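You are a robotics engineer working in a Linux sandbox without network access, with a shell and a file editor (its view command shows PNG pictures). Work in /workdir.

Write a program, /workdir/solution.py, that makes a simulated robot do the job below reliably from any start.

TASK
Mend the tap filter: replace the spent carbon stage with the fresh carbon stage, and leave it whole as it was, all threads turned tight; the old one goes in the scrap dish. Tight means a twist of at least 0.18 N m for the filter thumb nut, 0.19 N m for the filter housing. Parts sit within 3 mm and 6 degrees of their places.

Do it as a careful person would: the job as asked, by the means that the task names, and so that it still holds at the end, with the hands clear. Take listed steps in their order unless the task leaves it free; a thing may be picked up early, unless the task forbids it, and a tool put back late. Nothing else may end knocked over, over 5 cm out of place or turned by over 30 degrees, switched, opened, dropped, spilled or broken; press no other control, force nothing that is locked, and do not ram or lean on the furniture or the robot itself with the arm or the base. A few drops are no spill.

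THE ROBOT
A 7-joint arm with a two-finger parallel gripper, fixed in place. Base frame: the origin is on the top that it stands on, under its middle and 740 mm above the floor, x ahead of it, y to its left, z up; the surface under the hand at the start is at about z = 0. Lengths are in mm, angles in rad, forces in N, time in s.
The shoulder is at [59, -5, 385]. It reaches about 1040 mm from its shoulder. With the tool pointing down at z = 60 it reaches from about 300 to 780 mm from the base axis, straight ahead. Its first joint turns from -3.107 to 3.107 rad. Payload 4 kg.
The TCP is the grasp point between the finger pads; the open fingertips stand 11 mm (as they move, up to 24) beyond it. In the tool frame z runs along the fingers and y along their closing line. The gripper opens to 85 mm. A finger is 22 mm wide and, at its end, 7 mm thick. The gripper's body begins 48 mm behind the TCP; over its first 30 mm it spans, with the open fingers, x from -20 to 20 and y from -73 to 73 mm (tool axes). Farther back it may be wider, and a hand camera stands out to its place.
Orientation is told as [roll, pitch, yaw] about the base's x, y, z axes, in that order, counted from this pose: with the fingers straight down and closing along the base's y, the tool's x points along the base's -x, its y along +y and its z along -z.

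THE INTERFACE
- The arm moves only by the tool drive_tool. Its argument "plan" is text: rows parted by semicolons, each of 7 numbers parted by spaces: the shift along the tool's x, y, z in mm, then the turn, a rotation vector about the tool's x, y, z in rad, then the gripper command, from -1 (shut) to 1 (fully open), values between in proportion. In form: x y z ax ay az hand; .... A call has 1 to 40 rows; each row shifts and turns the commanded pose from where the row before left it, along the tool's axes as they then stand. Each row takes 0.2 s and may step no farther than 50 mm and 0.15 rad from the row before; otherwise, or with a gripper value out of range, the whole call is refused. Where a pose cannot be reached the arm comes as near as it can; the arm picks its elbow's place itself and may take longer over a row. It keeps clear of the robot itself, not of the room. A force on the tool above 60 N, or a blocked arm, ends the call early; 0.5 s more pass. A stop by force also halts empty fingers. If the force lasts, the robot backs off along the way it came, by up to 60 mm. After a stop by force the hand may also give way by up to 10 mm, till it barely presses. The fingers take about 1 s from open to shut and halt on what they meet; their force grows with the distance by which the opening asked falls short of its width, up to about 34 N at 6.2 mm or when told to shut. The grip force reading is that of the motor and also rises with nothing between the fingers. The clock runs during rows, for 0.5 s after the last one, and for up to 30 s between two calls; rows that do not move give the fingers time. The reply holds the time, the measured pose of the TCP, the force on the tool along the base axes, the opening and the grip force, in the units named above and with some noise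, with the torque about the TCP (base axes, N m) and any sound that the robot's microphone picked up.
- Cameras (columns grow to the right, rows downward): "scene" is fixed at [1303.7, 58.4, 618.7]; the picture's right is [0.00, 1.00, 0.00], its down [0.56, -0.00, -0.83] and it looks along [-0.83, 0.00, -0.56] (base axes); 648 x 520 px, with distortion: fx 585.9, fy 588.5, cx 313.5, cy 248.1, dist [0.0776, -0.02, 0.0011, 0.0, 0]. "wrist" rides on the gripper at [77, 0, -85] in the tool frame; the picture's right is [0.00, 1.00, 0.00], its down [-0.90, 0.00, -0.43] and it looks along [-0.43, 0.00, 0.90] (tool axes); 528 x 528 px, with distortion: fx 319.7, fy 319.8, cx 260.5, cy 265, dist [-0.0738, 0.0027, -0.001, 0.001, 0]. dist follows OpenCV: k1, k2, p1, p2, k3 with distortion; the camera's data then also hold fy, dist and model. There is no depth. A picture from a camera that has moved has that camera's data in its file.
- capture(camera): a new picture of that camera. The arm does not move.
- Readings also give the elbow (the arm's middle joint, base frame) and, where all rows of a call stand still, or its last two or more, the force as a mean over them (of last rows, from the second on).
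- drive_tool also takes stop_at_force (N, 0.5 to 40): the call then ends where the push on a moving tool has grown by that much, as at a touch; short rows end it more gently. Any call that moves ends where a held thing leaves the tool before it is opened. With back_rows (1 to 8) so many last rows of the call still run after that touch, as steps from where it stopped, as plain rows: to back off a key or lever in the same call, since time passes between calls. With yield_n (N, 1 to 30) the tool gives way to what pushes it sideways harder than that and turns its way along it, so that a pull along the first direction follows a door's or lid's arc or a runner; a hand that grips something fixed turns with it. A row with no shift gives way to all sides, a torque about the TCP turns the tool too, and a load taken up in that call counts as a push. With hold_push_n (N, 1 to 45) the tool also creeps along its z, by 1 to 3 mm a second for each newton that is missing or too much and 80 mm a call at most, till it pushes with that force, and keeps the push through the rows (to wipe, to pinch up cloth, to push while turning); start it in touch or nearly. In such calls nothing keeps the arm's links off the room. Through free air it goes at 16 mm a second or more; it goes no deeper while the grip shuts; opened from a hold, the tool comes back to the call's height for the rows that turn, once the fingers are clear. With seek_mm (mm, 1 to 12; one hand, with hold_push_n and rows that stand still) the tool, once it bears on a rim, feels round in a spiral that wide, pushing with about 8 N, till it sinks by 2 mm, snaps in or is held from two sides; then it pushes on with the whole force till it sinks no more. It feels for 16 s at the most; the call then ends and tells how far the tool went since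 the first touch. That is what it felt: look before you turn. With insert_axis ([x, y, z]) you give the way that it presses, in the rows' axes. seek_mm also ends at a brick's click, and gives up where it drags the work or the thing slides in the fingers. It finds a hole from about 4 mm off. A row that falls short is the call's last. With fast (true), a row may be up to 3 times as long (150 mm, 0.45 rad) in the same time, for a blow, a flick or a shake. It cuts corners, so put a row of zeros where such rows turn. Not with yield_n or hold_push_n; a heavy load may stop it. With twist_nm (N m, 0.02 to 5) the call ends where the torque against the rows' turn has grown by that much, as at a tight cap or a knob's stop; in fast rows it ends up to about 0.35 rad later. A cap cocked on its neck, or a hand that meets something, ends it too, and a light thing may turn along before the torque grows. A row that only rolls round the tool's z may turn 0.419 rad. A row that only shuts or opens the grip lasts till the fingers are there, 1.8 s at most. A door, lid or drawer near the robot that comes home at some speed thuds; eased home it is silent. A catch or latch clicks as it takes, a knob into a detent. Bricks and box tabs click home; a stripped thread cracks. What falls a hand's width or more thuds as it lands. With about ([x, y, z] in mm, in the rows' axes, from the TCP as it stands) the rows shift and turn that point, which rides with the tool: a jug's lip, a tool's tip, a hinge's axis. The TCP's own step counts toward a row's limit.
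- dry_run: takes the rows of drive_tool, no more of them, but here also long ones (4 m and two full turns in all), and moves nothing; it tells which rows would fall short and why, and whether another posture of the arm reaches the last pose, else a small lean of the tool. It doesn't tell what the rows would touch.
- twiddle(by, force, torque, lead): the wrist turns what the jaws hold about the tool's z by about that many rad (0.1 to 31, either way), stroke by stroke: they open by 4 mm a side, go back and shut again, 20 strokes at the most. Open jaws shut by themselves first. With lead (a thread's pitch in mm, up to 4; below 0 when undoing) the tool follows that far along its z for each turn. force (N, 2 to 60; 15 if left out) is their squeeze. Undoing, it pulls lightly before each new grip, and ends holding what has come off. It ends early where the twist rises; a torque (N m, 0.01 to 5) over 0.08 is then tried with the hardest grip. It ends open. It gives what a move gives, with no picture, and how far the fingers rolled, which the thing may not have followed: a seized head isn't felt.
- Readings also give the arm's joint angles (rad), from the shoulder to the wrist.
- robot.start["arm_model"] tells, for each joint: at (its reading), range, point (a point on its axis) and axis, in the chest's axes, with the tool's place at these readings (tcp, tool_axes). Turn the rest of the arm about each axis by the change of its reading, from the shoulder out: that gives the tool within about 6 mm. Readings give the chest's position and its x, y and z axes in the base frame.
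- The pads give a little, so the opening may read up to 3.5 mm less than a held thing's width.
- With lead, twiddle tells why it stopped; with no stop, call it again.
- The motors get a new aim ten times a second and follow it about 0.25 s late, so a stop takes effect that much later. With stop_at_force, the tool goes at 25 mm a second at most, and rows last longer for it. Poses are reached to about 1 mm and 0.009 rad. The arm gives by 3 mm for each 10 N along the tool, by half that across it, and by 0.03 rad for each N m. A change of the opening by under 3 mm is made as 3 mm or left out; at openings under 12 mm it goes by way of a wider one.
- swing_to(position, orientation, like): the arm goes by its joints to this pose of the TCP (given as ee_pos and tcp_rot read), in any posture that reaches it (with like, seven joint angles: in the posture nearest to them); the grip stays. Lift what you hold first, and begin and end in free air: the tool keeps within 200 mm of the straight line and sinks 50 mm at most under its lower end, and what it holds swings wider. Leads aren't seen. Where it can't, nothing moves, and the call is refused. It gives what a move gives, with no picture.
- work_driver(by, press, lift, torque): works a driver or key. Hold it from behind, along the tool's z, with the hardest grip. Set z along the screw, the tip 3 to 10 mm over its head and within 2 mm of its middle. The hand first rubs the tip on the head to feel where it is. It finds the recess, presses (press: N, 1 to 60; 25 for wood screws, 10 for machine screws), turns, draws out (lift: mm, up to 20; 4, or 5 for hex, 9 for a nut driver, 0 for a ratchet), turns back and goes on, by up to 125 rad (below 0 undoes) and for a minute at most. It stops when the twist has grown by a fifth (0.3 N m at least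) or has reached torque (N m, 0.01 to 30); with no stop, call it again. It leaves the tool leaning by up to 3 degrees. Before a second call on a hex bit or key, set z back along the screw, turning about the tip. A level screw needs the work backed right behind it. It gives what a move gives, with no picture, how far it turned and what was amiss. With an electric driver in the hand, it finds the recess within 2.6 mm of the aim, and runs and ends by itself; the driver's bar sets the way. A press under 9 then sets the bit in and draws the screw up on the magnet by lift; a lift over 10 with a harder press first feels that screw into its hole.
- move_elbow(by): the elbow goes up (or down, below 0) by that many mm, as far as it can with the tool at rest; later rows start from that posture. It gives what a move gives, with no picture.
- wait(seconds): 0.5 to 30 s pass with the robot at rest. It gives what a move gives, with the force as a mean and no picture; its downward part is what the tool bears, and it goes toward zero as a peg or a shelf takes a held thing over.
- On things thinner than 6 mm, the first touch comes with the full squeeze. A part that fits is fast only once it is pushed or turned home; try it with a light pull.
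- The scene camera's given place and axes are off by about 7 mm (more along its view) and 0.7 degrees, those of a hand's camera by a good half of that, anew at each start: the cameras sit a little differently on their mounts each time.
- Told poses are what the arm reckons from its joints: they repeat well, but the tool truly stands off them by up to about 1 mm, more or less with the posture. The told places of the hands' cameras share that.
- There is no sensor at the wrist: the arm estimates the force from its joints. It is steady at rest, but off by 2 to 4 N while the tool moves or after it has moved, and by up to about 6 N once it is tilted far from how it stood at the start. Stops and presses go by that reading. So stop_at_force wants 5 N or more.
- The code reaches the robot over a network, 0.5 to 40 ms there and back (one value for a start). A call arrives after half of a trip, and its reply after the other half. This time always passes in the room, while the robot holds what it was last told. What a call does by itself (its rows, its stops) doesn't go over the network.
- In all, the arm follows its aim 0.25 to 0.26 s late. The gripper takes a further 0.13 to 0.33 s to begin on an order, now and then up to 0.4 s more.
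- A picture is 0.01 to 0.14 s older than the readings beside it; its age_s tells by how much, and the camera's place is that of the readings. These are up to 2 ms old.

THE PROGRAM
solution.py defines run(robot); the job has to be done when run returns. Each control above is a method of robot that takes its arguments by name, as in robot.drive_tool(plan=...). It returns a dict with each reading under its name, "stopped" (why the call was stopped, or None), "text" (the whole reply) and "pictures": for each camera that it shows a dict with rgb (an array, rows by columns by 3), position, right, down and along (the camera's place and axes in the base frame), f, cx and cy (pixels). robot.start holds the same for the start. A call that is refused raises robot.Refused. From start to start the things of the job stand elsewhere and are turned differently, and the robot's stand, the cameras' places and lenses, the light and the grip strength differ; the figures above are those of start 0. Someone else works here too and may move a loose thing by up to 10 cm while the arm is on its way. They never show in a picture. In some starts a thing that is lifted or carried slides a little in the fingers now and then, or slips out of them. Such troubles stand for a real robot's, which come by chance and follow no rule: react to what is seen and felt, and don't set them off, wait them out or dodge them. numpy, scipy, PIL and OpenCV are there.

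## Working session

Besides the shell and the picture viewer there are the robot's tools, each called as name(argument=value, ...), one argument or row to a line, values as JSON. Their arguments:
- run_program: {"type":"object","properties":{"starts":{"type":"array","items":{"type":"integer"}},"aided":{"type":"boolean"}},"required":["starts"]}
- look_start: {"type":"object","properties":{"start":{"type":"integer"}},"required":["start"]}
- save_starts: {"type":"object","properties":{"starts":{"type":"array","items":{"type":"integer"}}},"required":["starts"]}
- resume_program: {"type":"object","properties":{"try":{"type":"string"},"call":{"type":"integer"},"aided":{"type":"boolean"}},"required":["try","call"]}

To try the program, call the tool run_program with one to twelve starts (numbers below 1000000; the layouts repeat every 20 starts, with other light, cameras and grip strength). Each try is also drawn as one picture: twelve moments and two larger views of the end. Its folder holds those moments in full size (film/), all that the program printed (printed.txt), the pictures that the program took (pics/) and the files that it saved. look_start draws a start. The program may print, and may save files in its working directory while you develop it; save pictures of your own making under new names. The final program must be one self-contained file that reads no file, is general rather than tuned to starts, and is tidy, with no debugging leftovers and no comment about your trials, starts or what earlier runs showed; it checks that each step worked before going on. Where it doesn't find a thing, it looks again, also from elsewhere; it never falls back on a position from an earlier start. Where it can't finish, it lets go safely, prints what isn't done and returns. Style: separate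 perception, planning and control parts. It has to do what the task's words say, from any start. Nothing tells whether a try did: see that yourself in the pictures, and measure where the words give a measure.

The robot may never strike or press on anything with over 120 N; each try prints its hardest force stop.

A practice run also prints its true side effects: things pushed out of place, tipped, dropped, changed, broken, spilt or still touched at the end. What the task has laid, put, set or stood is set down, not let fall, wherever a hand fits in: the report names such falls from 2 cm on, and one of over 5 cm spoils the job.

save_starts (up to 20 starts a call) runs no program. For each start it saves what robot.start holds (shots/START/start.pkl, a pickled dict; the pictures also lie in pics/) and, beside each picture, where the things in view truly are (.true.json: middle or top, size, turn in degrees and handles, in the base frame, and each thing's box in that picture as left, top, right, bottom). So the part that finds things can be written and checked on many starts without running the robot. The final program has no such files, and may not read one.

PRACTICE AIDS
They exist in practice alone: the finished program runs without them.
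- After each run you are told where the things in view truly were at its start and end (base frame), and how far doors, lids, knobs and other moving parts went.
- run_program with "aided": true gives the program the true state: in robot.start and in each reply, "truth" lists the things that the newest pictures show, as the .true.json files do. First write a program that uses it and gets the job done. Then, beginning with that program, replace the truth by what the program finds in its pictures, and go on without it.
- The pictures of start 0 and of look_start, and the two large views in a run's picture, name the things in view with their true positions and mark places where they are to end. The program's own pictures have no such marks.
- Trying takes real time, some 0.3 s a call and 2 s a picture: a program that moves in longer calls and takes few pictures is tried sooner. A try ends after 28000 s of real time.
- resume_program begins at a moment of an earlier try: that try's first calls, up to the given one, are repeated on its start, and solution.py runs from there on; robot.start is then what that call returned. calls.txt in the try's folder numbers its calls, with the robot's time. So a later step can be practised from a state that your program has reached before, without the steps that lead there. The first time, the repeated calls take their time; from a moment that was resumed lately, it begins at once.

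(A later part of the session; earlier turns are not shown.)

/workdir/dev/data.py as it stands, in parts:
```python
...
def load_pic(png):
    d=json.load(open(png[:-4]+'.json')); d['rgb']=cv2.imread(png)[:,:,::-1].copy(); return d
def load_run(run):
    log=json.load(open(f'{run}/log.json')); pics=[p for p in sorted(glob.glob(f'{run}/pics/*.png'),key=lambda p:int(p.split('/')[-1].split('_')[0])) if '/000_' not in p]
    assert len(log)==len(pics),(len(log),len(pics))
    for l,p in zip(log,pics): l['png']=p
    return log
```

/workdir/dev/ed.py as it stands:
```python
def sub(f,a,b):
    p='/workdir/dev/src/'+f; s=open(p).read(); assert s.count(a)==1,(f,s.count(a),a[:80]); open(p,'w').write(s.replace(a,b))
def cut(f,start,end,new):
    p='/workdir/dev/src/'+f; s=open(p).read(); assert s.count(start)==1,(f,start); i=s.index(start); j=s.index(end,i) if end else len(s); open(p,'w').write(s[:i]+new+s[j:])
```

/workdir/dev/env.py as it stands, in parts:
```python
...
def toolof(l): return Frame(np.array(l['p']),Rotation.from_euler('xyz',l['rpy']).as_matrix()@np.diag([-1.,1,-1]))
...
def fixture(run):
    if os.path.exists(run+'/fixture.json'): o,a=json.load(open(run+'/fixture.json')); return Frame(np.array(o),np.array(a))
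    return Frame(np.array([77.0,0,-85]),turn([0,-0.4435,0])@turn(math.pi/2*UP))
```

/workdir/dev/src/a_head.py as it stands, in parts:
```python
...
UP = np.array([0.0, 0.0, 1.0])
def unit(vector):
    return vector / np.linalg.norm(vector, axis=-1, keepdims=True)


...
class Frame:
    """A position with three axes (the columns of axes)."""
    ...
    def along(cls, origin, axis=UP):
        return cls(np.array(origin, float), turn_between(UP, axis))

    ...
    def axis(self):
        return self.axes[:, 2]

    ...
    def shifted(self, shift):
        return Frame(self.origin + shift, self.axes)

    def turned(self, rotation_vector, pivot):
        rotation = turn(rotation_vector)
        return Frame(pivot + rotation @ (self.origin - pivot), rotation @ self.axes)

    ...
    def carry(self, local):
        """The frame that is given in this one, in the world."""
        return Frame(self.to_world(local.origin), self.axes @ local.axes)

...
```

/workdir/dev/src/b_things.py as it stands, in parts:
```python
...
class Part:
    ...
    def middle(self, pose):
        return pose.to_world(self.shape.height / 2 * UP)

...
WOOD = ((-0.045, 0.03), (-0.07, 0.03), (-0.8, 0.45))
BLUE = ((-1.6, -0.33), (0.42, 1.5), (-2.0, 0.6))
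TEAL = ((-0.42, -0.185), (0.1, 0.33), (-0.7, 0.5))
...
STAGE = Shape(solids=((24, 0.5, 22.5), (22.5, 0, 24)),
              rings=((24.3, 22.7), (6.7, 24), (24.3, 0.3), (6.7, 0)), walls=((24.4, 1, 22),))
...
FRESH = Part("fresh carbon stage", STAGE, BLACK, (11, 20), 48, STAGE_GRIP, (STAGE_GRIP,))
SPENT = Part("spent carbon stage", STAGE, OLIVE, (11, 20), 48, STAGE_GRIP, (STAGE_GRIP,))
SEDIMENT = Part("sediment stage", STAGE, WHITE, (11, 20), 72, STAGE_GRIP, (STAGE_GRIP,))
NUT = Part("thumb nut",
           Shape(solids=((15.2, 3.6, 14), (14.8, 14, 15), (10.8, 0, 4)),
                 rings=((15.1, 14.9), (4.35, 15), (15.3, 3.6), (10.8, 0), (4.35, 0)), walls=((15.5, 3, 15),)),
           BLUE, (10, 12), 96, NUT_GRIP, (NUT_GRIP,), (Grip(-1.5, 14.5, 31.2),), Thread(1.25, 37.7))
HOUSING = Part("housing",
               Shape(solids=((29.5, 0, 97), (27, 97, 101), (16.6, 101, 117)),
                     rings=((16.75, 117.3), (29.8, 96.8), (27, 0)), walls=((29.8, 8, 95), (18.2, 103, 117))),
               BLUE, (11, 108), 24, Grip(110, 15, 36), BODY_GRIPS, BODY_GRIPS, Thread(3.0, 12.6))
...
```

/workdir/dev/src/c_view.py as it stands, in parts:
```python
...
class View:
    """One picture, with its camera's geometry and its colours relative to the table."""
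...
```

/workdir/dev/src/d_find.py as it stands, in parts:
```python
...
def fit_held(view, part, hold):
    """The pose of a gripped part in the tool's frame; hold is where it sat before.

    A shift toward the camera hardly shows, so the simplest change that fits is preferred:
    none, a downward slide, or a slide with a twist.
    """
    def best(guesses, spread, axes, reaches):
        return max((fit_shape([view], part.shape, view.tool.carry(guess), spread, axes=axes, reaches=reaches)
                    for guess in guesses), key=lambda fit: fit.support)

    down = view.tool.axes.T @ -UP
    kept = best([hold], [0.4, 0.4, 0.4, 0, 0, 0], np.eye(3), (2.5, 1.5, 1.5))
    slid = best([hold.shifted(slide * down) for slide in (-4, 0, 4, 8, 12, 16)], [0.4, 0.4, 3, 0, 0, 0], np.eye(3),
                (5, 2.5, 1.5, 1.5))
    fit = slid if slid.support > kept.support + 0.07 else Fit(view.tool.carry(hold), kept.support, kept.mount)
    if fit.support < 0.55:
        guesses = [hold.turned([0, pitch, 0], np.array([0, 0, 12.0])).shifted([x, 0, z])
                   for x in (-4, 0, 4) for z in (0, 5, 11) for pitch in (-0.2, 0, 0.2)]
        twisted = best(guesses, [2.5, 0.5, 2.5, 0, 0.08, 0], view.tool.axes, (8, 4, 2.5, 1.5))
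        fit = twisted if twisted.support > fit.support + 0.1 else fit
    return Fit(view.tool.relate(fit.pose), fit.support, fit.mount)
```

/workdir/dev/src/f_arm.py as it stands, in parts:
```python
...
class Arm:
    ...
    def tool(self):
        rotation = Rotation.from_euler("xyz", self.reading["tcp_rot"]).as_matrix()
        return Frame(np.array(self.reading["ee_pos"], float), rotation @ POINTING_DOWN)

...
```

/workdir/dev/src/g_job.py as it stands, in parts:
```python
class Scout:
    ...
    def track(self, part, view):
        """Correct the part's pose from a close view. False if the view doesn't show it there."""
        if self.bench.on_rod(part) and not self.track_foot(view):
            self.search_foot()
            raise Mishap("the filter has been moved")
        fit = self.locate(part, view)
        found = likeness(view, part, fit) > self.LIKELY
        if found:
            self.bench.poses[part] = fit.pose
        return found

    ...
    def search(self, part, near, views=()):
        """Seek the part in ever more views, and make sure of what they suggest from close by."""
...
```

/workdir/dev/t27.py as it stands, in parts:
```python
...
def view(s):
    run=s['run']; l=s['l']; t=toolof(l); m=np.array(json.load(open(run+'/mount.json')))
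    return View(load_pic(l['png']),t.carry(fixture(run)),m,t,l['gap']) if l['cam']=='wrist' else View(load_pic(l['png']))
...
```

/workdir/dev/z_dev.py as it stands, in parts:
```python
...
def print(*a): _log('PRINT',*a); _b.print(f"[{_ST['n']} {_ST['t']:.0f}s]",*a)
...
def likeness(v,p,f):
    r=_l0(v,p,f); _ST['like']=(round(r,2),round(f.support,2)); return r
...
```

```bash
cd /workdir && python3 - <<'E'
import sys; sys.path.insert(0,'dev')
from ed import *
sub('b_things.py',"BLUE = ((-1.6, -0.33), (0.42, 1.5), (-2.0, 0.6))","BLUE = ((-1.6, -0.23), (0.39, 1.5), (-2.0, 0.6))")
sub('g_job.py',"found = likeness(view, part, fit) > self.LIKELY","found = fit.support > self.SURE or likeness(view, part, fit) > self.LIKELY")
E
cat > dev/t42.py <<'E'
import sys,re; sys.path.insert(0,'dev')
from env import *
P={p.name:p for p in (HOUSING,NUT,FRESH,SPENT,SEDIMENT)}
import os
if not os.path.exists('dev/held.pkl') or 'new' in sys.argv:
    C=[]
    for run in sorted(glob.glob('runs/02[2-9]_*')+glob.glob('runs/03[0-9]_*')):
        L=load_run(run); m=np.array(json.load(open(run+'/mount.json'))); fix=fixture(run); pic=None; hold=None
        for line in open(run+'/log.txt'):
            w=line.split()
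            if len(w)>3 and w[2]=='PIC': pic=int(w[3])
            g=re.search(r'  take (\[.*?\]) ax (\[.*?\])',line)
            if g: hold=Frame.along(json.loads(g[1]),unit(np.array(json.loads(g[2]))))
            g=re.search(r'fit_held (.*?) slid.* T (\[.*?\]) tilt (\d+)',line)
            if g and hold: C.append((run[5:],w[0],g[1],L[pic],m,fix.origin,fix.axes,hold.origin,hold.axes,np.array(json.loads(g[2])),int(g[3])))
    pickle.dump(C,open('dev/held.pkl','wb'))
C=pickle.load(open('dev/held.pkl','rb')); n=0; ok=[]
for k,(run,call,name,l,m,fo,fa,ho,ha,T,tilt) in enumerate(C):
    t=toolof(l); part=P[name]; hold=Frame(ho,ha); w=t.carry(hold)
    fold=lambda a:min(a,180-a) if part.shape is STAGE else a
    moved=np.linalg.norm(part.middle(w)-T); dt=abs(fold(math.degrees(w.tilt))-fold(tilt))
    plain=moved<2.5 and dt<4
    if plain and t.axis[2]<-0.98 and k%8: continue
    v=View(load_pic(l['png']),t.carry(Frame(fo,fa)),m,t,l['gap']); t0=time.time(); f=fit_held(v,part,hold); p=t.carry(f.pose)
    e=np.linalg.norm(part.middle(p)-T); et=fold(math.degrees(p.tilt))-fold(tilt)
    if e>2.5 or abs(et)>4 or moved>4 or dt>4: print(run,call,name[:6],f'hold ax {hold.axis[2]:.2f} moved {moved:.1f} {dt:.0f} | sup {f.support:.2f} err {e:.1f} {et:.0f} {time.time()-t0:.1f}s','BAD' if e>2.5 or abs(et)>4 else '')
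    else: ok.append(f.support)
print(len(ok),np.percentile(ok,[0,5,25,50]))
E
python3 dev/t42.py new
```

```text
022_start13 96 housin hold ax -1.00 moved 6.6 0 | sup 0.86 err 1.2 0 0.2s 
022_start17 95 housin hold ax -1.00 moved 2.7 1 | sup 0.76 err 2.7 -1 0.2s BAD
022_start18 244 thumb  hold ax -1.00 moved 8.7 0 | sup 0.65 err 3.2 0 1.0s BAD
022_start5 454 housin hold ax -1.00 moved 4.3 0 | sup 0.81 err 0.3 0 0.2s 
022_start5 467 housin hold ax -1.00 moved 10.1 1 | sup 0.79 err 0.6 -1 0.2s 
022_start6 94 housin hold ax -1.00 moved 6.8 0 | sup 0.84 err 0.6 0 0.2s 
022_start8 94 housin hold ax -1.00 moved 11.7 0 | sup 0.80 err 0.6 0 0.2s 
022_start8 101 housin hold ax -1.00 moved 12.4 0 | sup 0.80 err 0.4 0 0.2s 
022_start8 108 housin hold ax -1.00 moved 11.8 1 | sup 0.79 err 0.6 1 0.2s 
022_start8 115 housin hold ax -1.00 moved 12.3 0 | sup 0.85 err 0.7 0 0.2s 
022_start8 122 housin hold ax -1.00 moved 12.8 0 | sup 0.83 err 0.4 0 0.2s 
022_start8 130 housin hold ax -1.00 moved 12.4 0 | sup 0.70 err 0.3 0 0.2s 
022_start8 137 housin hold ax -1.00 moved 11.9 0 | sup 0.80 err 0.8 0 0.2s 
022_start8 144 housin hold ax -1.00 moved 11.7 0 | sup 0.80 err 0.7 0 0.2s 
022_start8 151 housin hold ax -1.00 moved 12.3 1 | sup 0.80 err 0.6 1 0.2s 
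022_start8 158 housin hold ax -1.00 moved 11.7 0 | sup 0.78 err 0.9 0 0.2s 
022_start8 356 thumb  hold ax -1.00 moved 2.9 0 | sup 0.64 err 2.9 0 0.2s BAD
023_start109 190 housin hold ax -0.71 moved 2.7 0 | sup 0.96 err 2.7 0 0.2s BAD
023_start109 301 housin hold ax -0.71 moved 11.9 19 | sup 0.78 err 12.7 -2 1.2s BAD
023_start109 306 housin hold ax -0.71 moved 15.2 9 | sup 0.67 err 14.3 -4 1.2s BAD
023_start109 311 housin hold ax -0.71 moved 14.9 9 | sup 0.69 err 12.9 -4 1.2s BAD
023_start109 316 housin hold ax -0.71 moved 14.2 9 | sup 0.72 err 12.2 -4 1.1s BAD
023_start109 320 housin hold ax -0.71 moved 14.8 11 | sup 0.75 err 11.8 -4 1.2s BAD
023_start109 325 housin hold ax -0.71 moved 14.5 9 | sup 0.72 err 8.3 1 1.2s BAD
023_start109 330 housin hold ax -0.71 moved 15.2 9 | sup 0.71 err 14.5 -4 1.2s BAD
023_start109 335 housin hold ax -0.71 moved 15.0 9 | sup 0.69 err 12.1 -4 1.1s BAD
023_start109 339 housin hold ax -0.71 moved 14.9 11 | sup 0.66 err 9.9 -3 1.1s BAD
023_start109 344 housin hold ax -0.71 moved 14.6 10 | sup 0.68 err 12.9 -4 1.1s BAD
023_start109 348 housin hold ax -0.71 moved 11.7 21 | sup 0.81 err 11.6 -5 1.1s BAD
023_start109 355 housin hold ax -0.71 moved 11.5 22 | sup 0.66 err 10.5 -10 1.2s BAD
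023_start109 362 housin hold ax -0.71 moved 11.8 22 | sup 0.71 err 12.7 -4 1.2s BAD
023_start109 371 housin hold ax -0.71 moved 12.0 22 | sup 0.77 err 13.1 -4 1.1s BAD
023_start109 378 housin hold ax -0.71 moved 11.9 22 | sup 0.71 err 12.2 -3 1.2s BAD
023_start109 385 housin hold ax -0.71 moved 11.6 22 | sup 0.75 err 12.1 -4 1.2s BAD
023_start109 393 housin hold ax -0.71 moved 11.1 25 | sup 0.66 err 10.2 -10 1.2s BAD
025_start108 268 housin hold ax -0.50 moved 2.5 4 | sup 0.88 err 1.2 -4 0.2s BAD
027_start100 267 thumb  hold ax -1.00 moved 3.0 180 | sup 0.71 err 3.0 -180 0.2s BAD
027_start105 276 thumb  hold ax -1.00 moved 2.4 179 | sup 0.72 err 2.4 -179 0.2s BAD
027_start105 328 thumb  hold ax -1.00 moved 2.7 180 | sup 0.79 err 2.1 -180 0.2s BAD
027_start113 268 thumb  hold ax -1.00 moved 3.2 180 | sup 0.73 err 3.2 -180 0.2s BAD
027_start113 321 thumb  hold ax -1.00 moved 3.3 180 | sup 0.76 err 3.3 -180 0.2s BAD
027_start113 373 thumb  hold ax -1.00 moved 3.3 180 | sup 0.78 err 3.3 -180 0.2s BAD
027_start113 424 sedime hold ax -1.00 moved 173.4 0 | sup 0.78 err 173.4 0 0.2s BAD
027_start113 476 sedime hold ax -1.00 moved 172.4 0 | sup 0.66 err 172.4 0 0.2s BAD
028_start109 92 housin hold ax -1.00 moved 2.9 1 | sup 0.83 err 2.9 1 0.2s BAD
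029_start200 285 spent  hold ax -1.00 moved 4.1 0 | sup 0.82 err 1.0 0 0.2s 
029_start202 89 housin hold ax -1.00 moved 4.2 0 | sup 0.83 err 0.8 0 0.2s 
029_start207 304 spent  hold ax -1.00 moved 6.6 0 | sup 0.94 err 1.2 0 0.2s 
029_start208 256 thumb  hold ax -1.00 moved 2.7 1 | sup 0.61 err 2.7 1 0.2s BAD
029_start208 304 spent  hold ax -1.00 moved 1.2 21 | sup 0.91 err 1.4 -1 1.1s 
029_start208 311 spent  hold ax -1.00 moved 1.2 18 | sup 0.59 err 3.0 4 1.1s BAD
029_start208 336 spent  hold ax -1.00 moved 1.5 28 | sup 0.41 err 7.0 -28 1.1s BAD
029_start208 341 spent  hold ax -1.00 moved 2.0 28 | sup 0.53 err 10.7 -15 1.1s BAD
029_start213 615 spent  hold ax -1.00 moved 3.1 0 | sup 0.94 err 3.1 -0 0.2s BAD
029_start213 618 spent  hold ax -1.00 moved 2.6 0 | sup 0.88 err 2.6 0 0.2s BAD
029_start213 808 spent  hold ax -0.79 moved 3.8 54 | sup 0.48 err 20.7 -54 1.1s BAD
029_start213 815 spent  hold ax -0.79 moved 3.4 54 | sup 0.49 err 20.3 -54 1.0s BAD
029_start213 822 spent  hold ax -0.79 moved 3.0 53 | sup 0.49 err 17.6 -53 1.0s BAD
029_start213 829 spent  hold ax -0.79 moved 3.1 2 | sup 0.49 err 10.8 -12 1.0s BAD
029_start213 836 spent  hold ax -0.79 moved 3.0 54 | sup 0.54 err 10.7 -43 1.1s BAD
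029_start213 844 spent  hold ax -0.79 moved 3.1 54 | sup 0.54 err 11.2 -43 1.0s BAD
029_start213 851 spent  hold ax -0.79 moved 3.4 53 | sup 0.48 err 7.7 -53 1.0s BAD
029_start213 858 spent  hold ax -0.79 moved 4.2 25 | sup 0.58 err 14.0 -25 0.2s BAD
029_start213 865 spent  hold ax -0.79 moved 3.3 26 | sup 0.55 err 12.7 -26 0.2s BAD
029_start213 873 spent  hold ax -0.79 moved 3.6 25 | sup 0.48 err 13.5 -25 1.1s BAD
029_start213 880 spent  hold ax -0.79 moved 3.9 53 | sup 0.53 err 3.1 44 1.0s BAD
029_start213 889 spent  hold ax -0.79 moved 3.6 54 | sup 0.47 err 3.4 54 1.1s BAD
029_start213 896 spent  hold ax -0.79 moved 3.7 53 | sup 0.50 err 10.5 65 1.0s BAD
132 [0.66 0.75 0.86 0.91]
```

```bash
cd /workdir && python3 - <<'E'
import sys; sys.path.insert(0,'dev')
from ed import *
sub('d_find.py','''    if fit.support < 0.55:
        guesses = [hold.turned([0, pitch, 0], np.array([0, 0, 12.0])).shifted([x, 0, z])
                   for x in (-4, 0, 4) for z in (0, 5, 11) for pitch in (-0.2, 0, 0.2)]
        twisted = best(guesses, [2.5, 0.5, 2.5, 0, 0.08, 0], view.tool.axes, (8, 4, 2.5, 1.5))
''','''    if fit.support < 0.65:
        guesses = [hold.turned([0, pitch, 0], 13 * UP).shifted(slide * down)
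                   for pitch in np.arange(-1, 1.01, 0.1) for slide in (0, 6, 12)]
        twisted = best(guesses, [2.5, 0.5, 2.5, 0, 0.05, 0], view.tool.axes, (8, 4, 2.5, 1.5))
''')
E
python3 dev/t42.py | grep -vE '022_start(8|5)|027_' | awk 'NR%1==0' | cut -c1-110
```

```text
022_start13 96 housin hold ax -1.00 moved 6.6 0 | sup 0.86 err 1.2 0 0.2s 
022_start17 95 housin hold ax -1.00 moved 2.7 1 | sup 0.76 err 2.7 -1 0.2s BAD
022_start18 244 thumb  hold ax -1.00 moved 8.7 0 | sup 0.47 err 3.1 33 2.3s BAD
022_start6 94 housin hold ax -1.00 moved 6.8 0 | sup 0.84 err 0.6 0 0.2s 
023_start109 190 housin hold ax -0.71 moved 2.7 0 | sup 0.96 err 2.7 0 0.2s BAD
023_start109 301 housin hold ax -0.71 moved 11.9 19 | sup 0.72 err 11.3 -5 2.7s BAD
023_start109 306 housin hold ax -0.71 moved 15.2 9 | sup 0.80 err 10.0 2 2.6s BAD
023_start109 311 housin hold ax -0.71 moved 14.9 9 | sup 0.76 err 13.2 -3 2.5s BAD
023_start109 316 housin hold ax -0.71 moved 14.2 9 | sup 0.81 err 6.7 2 2.6s BAD
023_start109 320 housin hold ax -0.71 moved 14.8 11 | sup 0.76 err 6.9 -0 2.5s BAD
023_start109 325 housin hold ax -0.71 moved 14.5 9 | sup 0.73 err 11.9 -2 2.5s BAD
023_start109 330 housin hold ax -0.71 moved 15.2 9 | sup 0.73 err 7.2 1 2.5s BAD
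023_start109 335 housin hold ax -0.71 moved 15.0 9 | sup 0.75 err 7.4 1 2.5s BAD
023_start109 339 housin hold ax -0.71 moved 14.9 11 | sup 0.91 err 9.5 3 2.5s BAD
023_start109 344 housin hold ax -0.71 moved 14.6 10 | sup 0.86 err 9.7 2 2.5s BAD
023_start109 348 housin hold ax -0.71 moved 11.7 21 | sup 0.82 err 11.5 -4 2.4s BAD
023_start109 355 housin hold ax -0.71 moved 11.5 22 | sup 0.82 err 12.4 -2 2.5s BAD
023_start109 362 housin hold ax -0.71 moved 11.8 22 | sup 0.79 err 13.1 -3 2.5s BAD
023_start109 371 housin hold ax -0.71 moved 12.0 22 | sup 0.79 err 13.4 -1 2.6s BAD
023_start109 378 housin hold ax -0.71 moved 11.9 22 | sup 0.74 err 13.3 -2 2.7s BAD
023_start109 385 housin hold ax -0.71 moved 11.6 22 | sup 0.82 err 13.4 -1 2.7s BAD
023_start109 393 housin hold ax -0.71 moved 11.1 25 | sup 0.89 err 6.0 -1 2.6s BAD
025_start108 268 housin hold ax -0.50 moved 2.5 4 | sup 0.88 err 1.2 -4 0.2s BAD
028_start109 92 housin hold ax -1.00 moved 2.9 1 | sup 0.83 err 2.9 1 0.2s BAD
029_start200 285 spent  hold ax -1.00 moved 4.1 0 | sup 0.82 err 1.0 0 0.2s 
029_start202 89 housin hold ax -1.00 moved 4.2 0 | sup 0.83 err 0.8 0 0.2s 
029_start207 304 spent  hold ax -1.00 moved 6.6 0 | sup 0.94 err 1.2 0 0.2s 
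029_start208 304 spent  hold ax -1.00 moved 1.2 21 | sup 0.92 err 1.4 -1 2.3s 
029_start208 311 spent  hold ax -1.00 moved 1.2 18 | sup 0.91 err 0.4 -1 2.4s 
029_start208 336 spent  hold ax -1.00 moved 1.5 28 | sup 0.89 err 0.9 0 2.4s 
029_start208 341 spent  hold ax -1.00 moved 2.0 28 | sup 0.92 err 0.6 0 2.3s 
029_start213 615 spent  hold ax -1.00 moved 3.1 0 | sup 0.94 err 3.1 -0 0.2s BAD
029_start213 618 spent  hold ax -1.00 moved 2.6 0 | sup 0.88 err 2.6 0 0.2s BAD
029_start213 808 spent  hold ax -0.79 moved 3.8 54 | sup 0.48 err 20.7 -54 2.4s BAD
029_start213 815 spent  hold ax -0.79 moved 3.4 54 | sup 0.49 err 20.3 -54 2.4s BAD
029_start213 822 spent  hold ax -0.79 moved 3.0 53 | sup 0.49 err 17.6 -53 2.5s BAD
029_start213 829 spent  hold ax -0.79 moved 3.1 2 | sup 0.55 err 9.2 37 2.5s BAD
029_start213 836 spent  hold ax -0.79 moved 3.0 54 | sup 0.57 err 17.6 -45 2.5s BAD
029_start213 844 spent  hold ax -0.79 moved 3.1 54 | sup 0.53 err 13.1 -38 2.6s BAD
029_start213 851 spent  hold ax -0.79 moved 3.4 53 | sup 0.48 err 7.7 -53 2.5s BAD
029_start213 858 spent  hold ax -0.79 moved 4.2 25 | sup 0.58 err 14.0 -25 2.4s BAD
029_start213 865 spent  hold ax -0.79 moved 3.3 26 | sup 0.55 err 12.7 -26 2.4s BAD
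029_start213 873 spent  hold ax -0.79 moved 3.6 25 | sup 0.48 err 13.5 -25 2.5s BAD
029_start213 880 spent  hold ax -0.79 moved 3.9 53 | sup 0.55 err 3.9 40 2.4s BAD
029_start213 889 spent  hold ax -0.79 moved 3.6 54 | sup 0.47 err 3.4 54 2.5s BAD
029_start213 896 spent  hold ax -0.79 moved 3.7 53 | sup 0.59 err 4.5 38 2.4s BAD
134 [0.63 0.74 0.85 0.91]
```

```bash
cd /workdir; wc -l dev/src/*.py; cat dev/src/g_job.py
```

```text
  110 dev/src/a_head.py
  145 dev/src/b_things.py
  197 dev/src/c_view.py
  201 dev/src/d_find.py
  357 dev/src/e_plan.py
  146 dev/src/f_arm.py
  563 dev/src/g_job.py
 1719 total
class Scout:
    """Carries the hand camera about and keeps the bench's record true."""

    LIKELY = 0.35
    SURE = 0.55

    def __init__(self, arm, eyes, bench):
        self.arm, self.eyes, self.bench = arm, eyes, bench

    def travel(self, goal, part=None, hold=None):
        """Go up, across and down to the goal, clear of everything, also with a part in the hand."""
        if self.bench.foot is None:
            return self.arm.move(goal)
        points, loaded = hand_points(round(self.arm.gap)), part is not None
        if loaded:
            points = np.vstack([points, hold.to_world(part.shape.corners())])
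        top, *across = plan_crossing(Obstacles(self.bench, part), self.arm.aim, goal, points, loaded)
        step = 27.0 if loaded else 35.0
        if np.linalg.norm(top.origin - self.arm.aim.origin) > 2:
            self.arm.move(top, step=step)
        if np.linalg.norm(across[-1].origin - goal.origin) > 8:
            self.arm.move(*across, step=step)
            self.arm.move(goal, step=step)
        else:
            self.arm.move(*across[:-1], goal, step=step)

    def look_down_on(self, place, height, roll=None):
        """A view from that height, or from higher up where the ground below isn't known to be free."""
        roll = np.clip(roll_of(self.arm.aim), -2, 2) if roll is None else roll
        goal = brought_in_reach(tool_pose(at_height(place, height), roll))
        if self.bench.foot is not None:
            rise = Obstacles(self.bench).rise_to_clear(goal.to_world(hand_points(WIDEST_GAP)), 0)
            goal = brought_in_reach(goal.shifted(max(rise, 0) * UP))
        self.travel(goal)
        return self.eyes.from_hand()

    def look_round(self, place, height):
        """Three views of the place from three sides."""
        side = math.copysign(2.0, roll_of(self.arm.aim))
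        return [self.look_down_on(place, height, roll) for roll in (side, 0.0, -side)]

    def lookouts(self, near):
        """Ever more views in which to seek something that was last near that place."""
        yield self.look_down_on(near, 310)
        yield self.eyes.from_outside()
        for roll in (2.0, 0.0, -2.0):
            yield self.look_down_on(near, 330, roll)
        for place in vantage_places(self.bench, near):
            yield self.look_down_on(place, 350, 0.0)
            yield self.eyes.from_outside()

    def survey(self):
        """Find the filter, calibrate the hand camera on it, then find the other things."""
        self.bench.foot = None
        self.arm.set_fingers(WIDEST_GAP)
        self.arm.rise_to(345, step=35)
        self.arm.unwind()
        views = self.find_filter()
        self.bench.poses = {part: self.bench.seated(part) for part in (SPENT, SEDIMENT, NUT, HOUSING)}
        self.bench.map_table(views)
        self.search(FRESH, self.bench.foot.origin, [self.eyes.from_outside(), *views])
        self.search_dish(self.bench.foot.origin, [self.eyes.from_outside(), *views])

    def find_filter(self):
        for view in chain([self.eyes.from_outside()], self.lookouts(self.arm.aim.origin)):
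            for score, rough in sightings(view, CLOSED_FILTER, may_lie=False)[:2]:
                views = self.study_filter(rough.origin) if score > 0.3 else None
                if views:
                    return views
        raise Mishap("the filter is nowhere to be seen")

    def study_filter(self, place):
        """Measure the filter and the camera's mounting. Returns the views taken, or None if it isn't there."""
        view = self.look_down_on(place, 330)
        seen = sightings(view, CLOSED_FILTER, may_lie=False)
        if not seen or seen[0][0] < 0.25:
            return None
        high = self.look_round(seen[0][1].origin, 300)
        rough = calibrate(high, seen[0][1])
        if rough.support < 0.6:
            return None
        views = high + self.look_round(rough.pose.origin, 185)
        fit = calibrate(views, rough.pose)
        if fit.support < 0.7:
            return None
        self.eyes.mount[:] = fit.mount
        self.bench.foot = find_spout(views, fit.pose.origin)
        return views

    def track_foot(self, view, also_hidden_by=()):
        """Correct the foot's place from a close view. False if the view doesn't show it there."""
        fit = fit_foot(view, self.bench.foot, [*self.bench.bodies(), *also_hidden_by])
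        if fit.support > 0.4:
            self.bench.move_foot(fit.pose.origin)
        return fit.support > 0.4

    def search_foot(self):
        for view in self.lookouts(self.bench.foot.origin):
            if view.tool is not None:
                fit = find_foot(view, self.bench.foot)
                if fit.support > 0.4:
                    self.bench.move_foot(fit.pose.origin)
                    views = self.look_round(fit.pose.origin, 280)
                    self.bench.foot = find_spout(views, self.bench.foot.origin)
                    self.bench.map_table(views)
                    return
        raise Mishap("the filter's foot is nowhere to be seen")

    def locate(self, part, view):
        """Fit the part about the place where it is thought to rest."""
        pose, others = self.bench.poses[part], self.bench.bodies(without=part)
        if part.thread is not None and self.bench.on_rod(part):
            return fit_on_axis(view, part, Frame.along(at_height(self.bench.foot.origin, pose.origin[2])), others)
        return fit_standing(view, part, pose, others)

    def track(self, part, view):
        """Correct the part's pose from a close view. False if the view doesn't show it there."""
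        if self.bench.on_rod(part) and not self.track_foot(view):
            self.search_foot()
            raise Mishap("the filter has been moved")
        fit = self.locate(part, view)
        found = fit.support > self.SURE or likeness(view, part, fit) > self.LIKELY
        if found:
            self.bench.poses[part] = fit.pose
        return found

    def candidates(self, part, view):
        """(likeness, pose) for the places where the part may have come to rest, the likeliest first."""
        found = sightings(view, part)
        for guess in self.bench.resting_places(part):
            if view.shows(guess.origin[None])[0]:
                fit = fit_standing(view, part, guess, self.bench.bodies(without=part))
                found.append((likeness(view, part, fit), fit.pose))
        return sorted((item for item in found if self.bench.has_room(part, item[1])), key=lambda item: -item[0])

    def search(self, part, near, views=()):
        """Seek the part in ever more views, and make sure of what they suggest from close by."""
        self.bench.poses.pop(part, None)
        tried = []
        for view in chain(views, self.lookouts(near)):
            for score, rough in self.candidates(part, view):
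                if score > self.LIKELY and all(apart(rough.origin, place) > 40 for place in tried[-4:]):
                    tried.append(rough.origin)
                    if self.confirm(part, rough):
                        return
        raise Mishap(f"the {part.name} is nowhere to be seen")

    def confirm(self, part, rough):
        """Look closely where the part was glimpsed; unless it plainly stands there, also from other sides."""
        middle = part.middle(rough)
        if self.bench.terrain[cell_of(middle)] > 60 and self.bench.seen[cell_of(middle)]:
            return False
        view = self.look_down_on(standpoint(self.bench, middle), middle[2] + 190)
        self.bench.map_table([view])
        found = [(score, pose) for score, pose in self.candidates(part, view) if apart(pose.origin, middle) < 150]
        if not found or found[0][0] < 0.3:
            return False
        score, pose = found[0]
        if score < 0.7 or pose.tilt > 0.1 or part is NUT:
            score, pose = self.study_fallen(part, [pose for _, pose in found[:5]])
        if score < self.SURE or not self.bench.has_room(part, pose):
            return False
        self.bench.poses[part] = trued(part, pose)
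        self.bench.map_table([])
        return True

    def study_fallen(self, part, guesses):
        """(likeness, pose) of the best fit in views from three sides."""
        middle = part.middle(guesses[0])
        views = self.look_round(standpoint(self.bench, middle), middle[2] + 190)
        self.bench.map_table(views)
        if part is not HOUSING:
            guesses = guesses + tumbled_guesses(views, part, middle)
        fits = [fit_fallen(views, part, guess, self.bench.bodies()) for guess in guesses]
        return max(((likeness(view, part, fit) * self.bench.is_on_table(part.middle(fit.pose)), fit.pose)
                    for fit in fits for view in views), key=lambda item: item[0])

    def search_dish(self, near, views=()):
        for view in chain(views, self.lookouts(near)):
            rough = find_dish([view])
            if rough is not None:
                close = self.look_down_on(rough.origin, 230)
                dish = find_dish([close])
                if dish is not None:
                    self.bench.dish = dish
                    self.bench.map_table([close])
                    return
        raise Mishap("the scrap dish is nowhere to be seen")


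class Worker:
    """Handles the parts: grips, carries, sets down and screws, and checks each of these."""

    ATTEMPTS = 7
    HOVER = 50
    SWEEP = 1.7         # the wrist rolls this far to either side in a stroke
    LIGHT, FIRM = 5.5, 8.5      # forces along a thread; the loose filter weighs about twice as much
    TIGHT = 0.25

    def __init__(self, robot):
        self.arm = Arm(robot)
        self.eyes = Eyes(robot, self.arm)
        self.bench = Bench()
        self.scout = Scout(self.arm, self.eyes, self.bench)
        self.held = None
        self.hold = None        # the held part's pose in the tool's frame
        self.grip = None

    # Steps of the job

    def survey(self):
        for _ in range(2):
            try:
                return self.scout.survey()
            except Mishap as mishap:
                print(f"Survey: {mishap}.")
        raise Mishap("the things of the job were not all found")

    def persist(self, part, *steps):
        """Do the steps; after a mishap, free the hand and begin them again."""
        for _ in range(self.ATTEMPTS):
            try:
                for step in steps:
                    step()
                return
            except Mishap as mishap:
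                print(f"{part.name.capitalize()}: {mishap}.")
                self.let_go()
        raise Mishap(f"too many mishaps with the {part.name}")

    def bring(self, part, deliver):
        self.persist(part, partial(self.pick, part), deliver)

    def screw_on(self, part):
        self.bring(part, self.start_thread)
        self.persist(part, partial(self.tighten, part))

    def withdraw(self):
        self.scout.travel(brought_in_reach(tool_pose(at_height(self.arm.aim.origin, 320), 0.0)))

    def let_go(self):
        """Leave the hand empty and in free air. What it still holds is set down."""
        if self.held is not None and self.held not in self.bench.poses and self.is_holding():
            try:
                return self.put_aside()
            except Mishap:
                self.lower_and_open()
        self.held = None
        with suppress(Mishap):
            self.arm.set_fingers(max(self.arm.gap, 50) + 12)
            self.arm.rise_to(330 if self.arm.is_contorted else 200)
        if self.arm.is_contorted and self.bench.foot is not None:
            with suppress(self.arm.robot.Refused):
                self.arm.straighten(SHOULDER + 440 * heading(bearing(self.bench.foot.origin)))

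    def lower_and_open(self):
        with suppress(Mishap):
            if self.is_holding():
                self.arm.feel(Frame(at_height(self.arm.aim.origin, 20), self.arm.aim.axes), 4.0)

    # Taking

    def is_holding(self):
        self.arm.rest()
        return self.arm.fingers == -1 and abs(self.arm.gap - self.grip.width) < 5

    def pick(self, part):
        """Grip the part end-on and free it. One that can't be gripped so is first stood up elsewhere."""
        for _ in range(4):
            self.take(part)
            upright = self.bench.poses[part].tilt < 0.1
            if self.bench.on_rod(part):
                if part.thread is not None:
                    self.unscrew()
                self.lift_off_rod()
            del self.bench.poses[part]
            if upright and self.hold.axis[2] < -0.995:
                return
            self.put_aside()
        raise Mishap("it does not come to stand upright")

    def hover_over(self, part):
        """Bring the open fingers over the part as it is seen now. Returns the pose in which to shut them."""
        for _ in range(5):
            expected = self.bench.poses[part]
            on_rod = self.bench.on_rod(part)
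            threaded = part.thread is not None and expected.tilt < 0.1
            plan = plan_grip(self.bench, part, threaded * (-self.SWEEP if on_rod else self.SWEEP))
            if plan is None:
                self.scout.search(part, expected.origin)
                continue
            goal, self.grip = plan
            hover = max(self.HOVER, (160 if on_rod else part.highest(expected) + 45) - goal.origin[2]) * UP
            self.arm.set_fingers(self.grip.opening)
            self.scout.travel(brought_in_reach(goal.shifted(hover)))
            if not self.scout.track(part, self.eyes.from_hand()):
                self.scout.search(part, self.bench.poses[part].origin)
            elif apart(self.bench.poses[part].origin, expected.origin) < 10:
                goal = self.bench.poses[part].carry(expected.relate(goal))
                self.arm.move(goal.shifted(self.HOVER * UP))
                return goal
        raise Mishap("the fingers find no way to it")

    def take(self, part):
        if part not in self.bench.poses:
            self.scout.search(part, self.arm.aim.origin)
        goal = self.hover_over(part)
        if self.arm.feel(goal, 5.0, 9.0):
            raise Mishap("the hand met something on its way down")
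        if self.bench.poses[part].tilt < 0.1:
            fit = self.scout.locate(part, self.eyes.from_hand())
            if fit.support < 0.35 or apart(fit.pose.origin, self.bench.poses[part].origin) > 4:
                raise Mishap("it has been moved")
        self.held = part
        self.shut_fingers()

    def shut_fingers(self):
        """Grip the resting part and see how it then sits in the hand."""
        self.arm.set_fingers(0)
        if not self.is_holding():
            raise Mishap("the fingers missed it")
        part, pose, view = self.held, self.bench.poses[self.held], self.eyes.from_hand()
        fit = fit_standing(view, part, pose, self.bench.bodies(without=part), (6, 4, 2.5, 1.5, 1.5))
        self.hold = view.tool.relate(fit.pose if fit.support > 0.4 else pose)

    def lift_off_rod(self):
        bottom = self.arm.aim.carry(self.hold).origin[2]
        self.arm.move(brought_in_reach(self.arm.aim.shifted((OVER_ROD - bottom) * UP)), step=10)

    def check_hold(self):
        """See whether the part has moved in the fingers, and set the hold right. Returns the view."""
        view = self.eyes.from_hand()
        fit = fit_held(view, self.held, self.hold)
        if fit.support > 0.4:
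            self.hold = fit.pose
        return view

    def tool_for(self, pose):
        """The tool's pose that gives the held part this one."""
        return pose.carry(self.hold.inverse())

    def carry_over(self, pose, height):
        """Carry the part to that height over the pose and look at it. Returns the view."""
        self.scout.travel(brought_in_reach(self.tool_for(pose.shifted(height * UP))), self.held, self.hold)
        return self.check_hold()

    # Threads

    def regrip(self, roll):
        """Open, roll the wrist round the rod's axis and shut again on the part as it is seen."""
        part = self.held
        self.arm.set_fingers(self.grip.release_gap)
        self.arm.screw(roll - roll_of(self.arm.aim))
        if not self.scout.track(part, self.eyes.from_hand()):
            raise Mishap("it is not seen on its thread")
        self.hold = Frame((self.grip.height + self.grip.depth) * UP, POINTING_DOWN)
        self.arm.move(tool_pose(self.bench.poses[part].origin + self.hold.origin, roll))
        self.arm.set_fingers(0)
        if not self.is_holding():
            raise Mishap("the fingers missed it")

    def note_pose(self):
        """Record the gripped part as being on the rod, at the height at which the hand has it."""
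        height = self.arm.tool.carry(self.hold).origin[2]
        self.bench.poses[self.held] = Frame.along(at_height(self.bench.foot.origin, height))

    def is_seated(self, part):
        return self.bench.on_rod(part) and abs(self.bench.poses[part].origin[2] - part.seat) < 2

    def unscrew(self):
        """Loosen under a push, which steadies the foot; undo under a pull, without which the thread won't let go."""
        thread, turned = self.held.thread, 0.0
        if self.is_seated(self.held):
            self.arm.strain(-self.LIGHT)
            self.arm.screw(0.9, thread.rise(0.9), 0.07)
        while turned < 1.3 * thread.turn + 4:
            before = roll_of(self.arm.aim)
            if not self.arm.strain(self.LIGHT):
                return
            self.arm.screw(self.SWEEP - before, thread.rise(self.SWEEP - before), twist_nm=0.35)
            turned += max(roll_of(self.arm.aim) - before, 0.5)
            if not self.arm.strain(self.FIRM):
                return
            self.note_pose()
            self.regrip(-self.SWEEP)
        raise Mishap("it does not come off its thread")

    def thread_takes(self):
        """Turn the part on by one stroke under a light push. True if it then withstands a pull."""
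        part, angle = self.held, roll_of(self.arm.aim) + self.SWEEP
        self.note_pose()
        self.arm.strain(-self.LIGHT)
        self.arm.screw(-angle, -part.thread.rise(angle), 0.14, about=self.arm.aim.carry(self.hold))
        self.note_pose()
        if self.arm.strain(self.FIRM):
            return True
        del self.bench.poses[part]
        return False

    def tighten(self, part):
        """Screw the part home. It is tight when it is seen down and has twice stood the twist."""
        if self.held is None:
            self.take(part)
        self.regrip(self.SWEEP)
        stops = 0
        for _ in range(8):
            angle, stopped = self.arm.wind(part.thread.pitch, self.TIGHT)
            height = max(self.bench.poses[part].origin[2] - part.thread.rise(angle), part.seat)
            self.bench.poses[part] = Frame.along(at_height(self.bench.foot.origin, height))
            self.regrip(self.SWEEP)
            if stopped and self.is_seated(part):
                stops += 1
                if self.bears_twist() or stops > 1:
                    return self.leave_seated()
        raise Mishap("it does not turn tight")

    def bears_twist(self):
        """Push, and turn on in small steps. True once the mean of several readings is well above tight."""
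        self.arm.strain(-self.FIRM)
        twists = []
        for _ in range(10):
            self.arm.screw(-0.03)
            twists.append(self.arm.twist)
            if len(twists) >= 4 and np.mean(twists[-4:]) > self.TIGHT + 0.05:
                return True
        return np.mean(twists[3:]) > self.TIGHT - 0.05

    # Putting down

    def lower_onto(self, pose, slack):
        """Lower the held part toward the pose. True if it comes to rest less than slack above it."""
        goal = self.tool_for(pose)
        near = goal.shifted(12 * UP)
        touched = self.arm.aim.origin[2] > near.origin[2] and self.arm.feel(near, 4.0, 7.0)
        touched = touched or self.arm.feel(goal.shifted(-6 * UP), 2.0)
        if slack <= self.arm.tool.origin[2] - goal.origin[2] < 20:
            self.check_hold()
        above = self.arm.tool.carry(self.hold).origin[2] - pose.origin[2]
        return above < slack and (touched or above > -3)

    def release(self, pose):
        """Open, rise and see that the part rests where it was put."""
        part = self.held
        self.bench.poses[part] = settled(part, pose)
        self.arm.set_fingers(self.grip.release_gap)
        self.held = None
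        self.arm.rise_to(max(self.arm.aim.origin[2] + self.HOVER, part.highest(pose) + 45), step=12)
        return self.scout.track(part, self.eyes.from_hand())

    def put_aside(self):
        """Set the held part down on the bare table."""
        part = self.held
        for pose in ways_to_put_aside(self.bench, part, self.hold, self.grip.release_gap, roll_of(self.arm.aim)):
            self.carry_over(pose, CARRYING_LEVEL)
            self.arm.move(self.tool_for(pose.shifted(30 * UP)), step=12)
            if self.lower_onto(pose, 7):
                if not self.release(pose):
                    self.scout.search(part, pose.origin)
                return
            self.bench.blocked.append(pose.origin)
        raise Mishap("there is no free place to set it down")

    def put_in_dish(self):
        part = self.held
        for _ in range(3):
            dish = self.bench.dish
            plan = plan_into_dish(self.bench, part, self.hold, self.grip.release_gap, roll_of(self.arm.aim))
            if plan is None:
                raise Mishap("the hand finds no way into the dish")
            _, pose = plan
            view = self.carry_over(pose, 95)
            if colour_share(view, TEAL, dish.to_world(circle(45, 15, 40))) > 0.6:
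                self.arm.move(self.tool_for(pose.shifted(40 * UP)), step=15)
                if not self.lower_onto(pose, 8):
                    raise Mishap("it met something above the dish's floor")
                if not self.release(pose):
                    raise Mishap("it is not seen in the dish")
                return
            self.put_aside()
            self.scout.search_dish(dish.origin)
            self.pick(part)
        raise Mishap("the dish keeps being moved")

    def hover_over_rod(self, rest):
        """Hold the part over the rod's tip and measure both. Returns the part's pose at the height of rest."""
        part, planned = self.held, self.bench.foot.origin
        roll = self.SWEEP if part.thread else roll_of(self.arm.aim)
        plan = plan_set_down(self.bench, part, self.hold, at_height(planned, rest), self.grip.release_gap, roll)
        if plan is None:
            raise Mishap("the hand finds no way to the rod")
        _, pose = plan
        view = self.carry_over(pose, OVER_ROD - rest)
        if view.tool.carry(self.hold).tilt > 0.06:
            raise Mishap("it has twisted in the fingers")
        if not self.scout.track_foot(view, [(part.shape, view.tool.carry(self.hold))]):
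            self.put_aside()
            self.scout.search_foot()
            raise Mishap("the filter has been moved")
        return pose.shifted(self.bench.foot.origin - planned)

    def slide_down_rod(self, pose, slack):
        """Lower the part to the pose. Where it catches, the rod's chamfers are given time to guide it."""
        goal = self.tool_for(pose)
        self.arm.move(Frame(at_height(goal.origin, self.arm.aim.origin[2]), goal.axes))
        caught_at = math.inf
        while not self.lower_onto(pose, slack):
            reached = self.arm.tool.carry(self.hold).origin
            if not pose.origin[2] < reached[2] < caught_at - 0.4:
                return False
            caught_at = reached[2]
            pose = Frame(at_height(reached, pose.origin[2]), pose.axes)
        return True

    def put_on_rod(self, is_on=lambda: True):
        """Slide the held part down the rod, as far as it goes without turning."""
        part, thread = self.held, self.held.thread
        rest = part.seat + (thread.rise(thread.turn) if thread else 0)
        for offset in (np.zeros(3), np.zeros(3), *circle(1.3, 0, 5), *circle(2.5, 0, 7)):
            pose = self.hover_over_rod(rest).shifted(offset)
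            if self.slide_down_rod(pose, 2.3 if part is NUT else 4) and is_on():
                return
            self.lift_off_rod()
        raise Mishap("it does not go onto the rod")

    def stack(self):
        self.put_on_rod()
        self.leave_seated()

    def start_thread(self):
        self.put_on_rod(self.thread_takes)

    def leave_seated(self):
        part = self.held
        if not self.release(self.bench.seated(part)) or not self.is_seated(part):
            raise Mishap("it is not seen in its place")


# ----------------------------------------------------------------------------
# The job
# ----------------------------------------------------------------------------

def run(robot):
    worker = Worker(robot)
    steps = [("find the filter, the fresh stage and the dish", worker.survey),
             ("take off the housing", partial(worker.bring, HOUSING, worker.put_aside)),
             ("take off the thumb nut", partial(worker.bring, NUT, worker.put_aside)),
             ("take off the sediment stage", partial(worker.bring, SEDIMENT, worker.put_aside)),
             ("put the spent stage in the dish", partial(worker.bring, SPENT, worker.put_in_dish)),
             ("put the fresh stage in", partial(worker.bring, FRESH, worker.stack)),
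             ("put the sediment stage back", partial(worker.bring, SEDIMENT, worker.stack)),
             ("screw the thumb nut tight", partial(worker.screw_on, NUT)),
             ("screw the housing tight", partial(worker.screw_on, HOUSING)),
             ("take the hand away", worker.withdraw)]
    for done, (_, step) in enumerate(steps):
        try:
            step()
        except (Mishap, robot.Refused) as trouble:
            print(f"Stopped: {trouble}.")
            print("Not done: " + "; ".join(name for name, _ in steps[done:]) + ".")
            with suppress(Mishap, robot.Refused):
                worker.let_go()
            return
    print("The filter is mended.")
```

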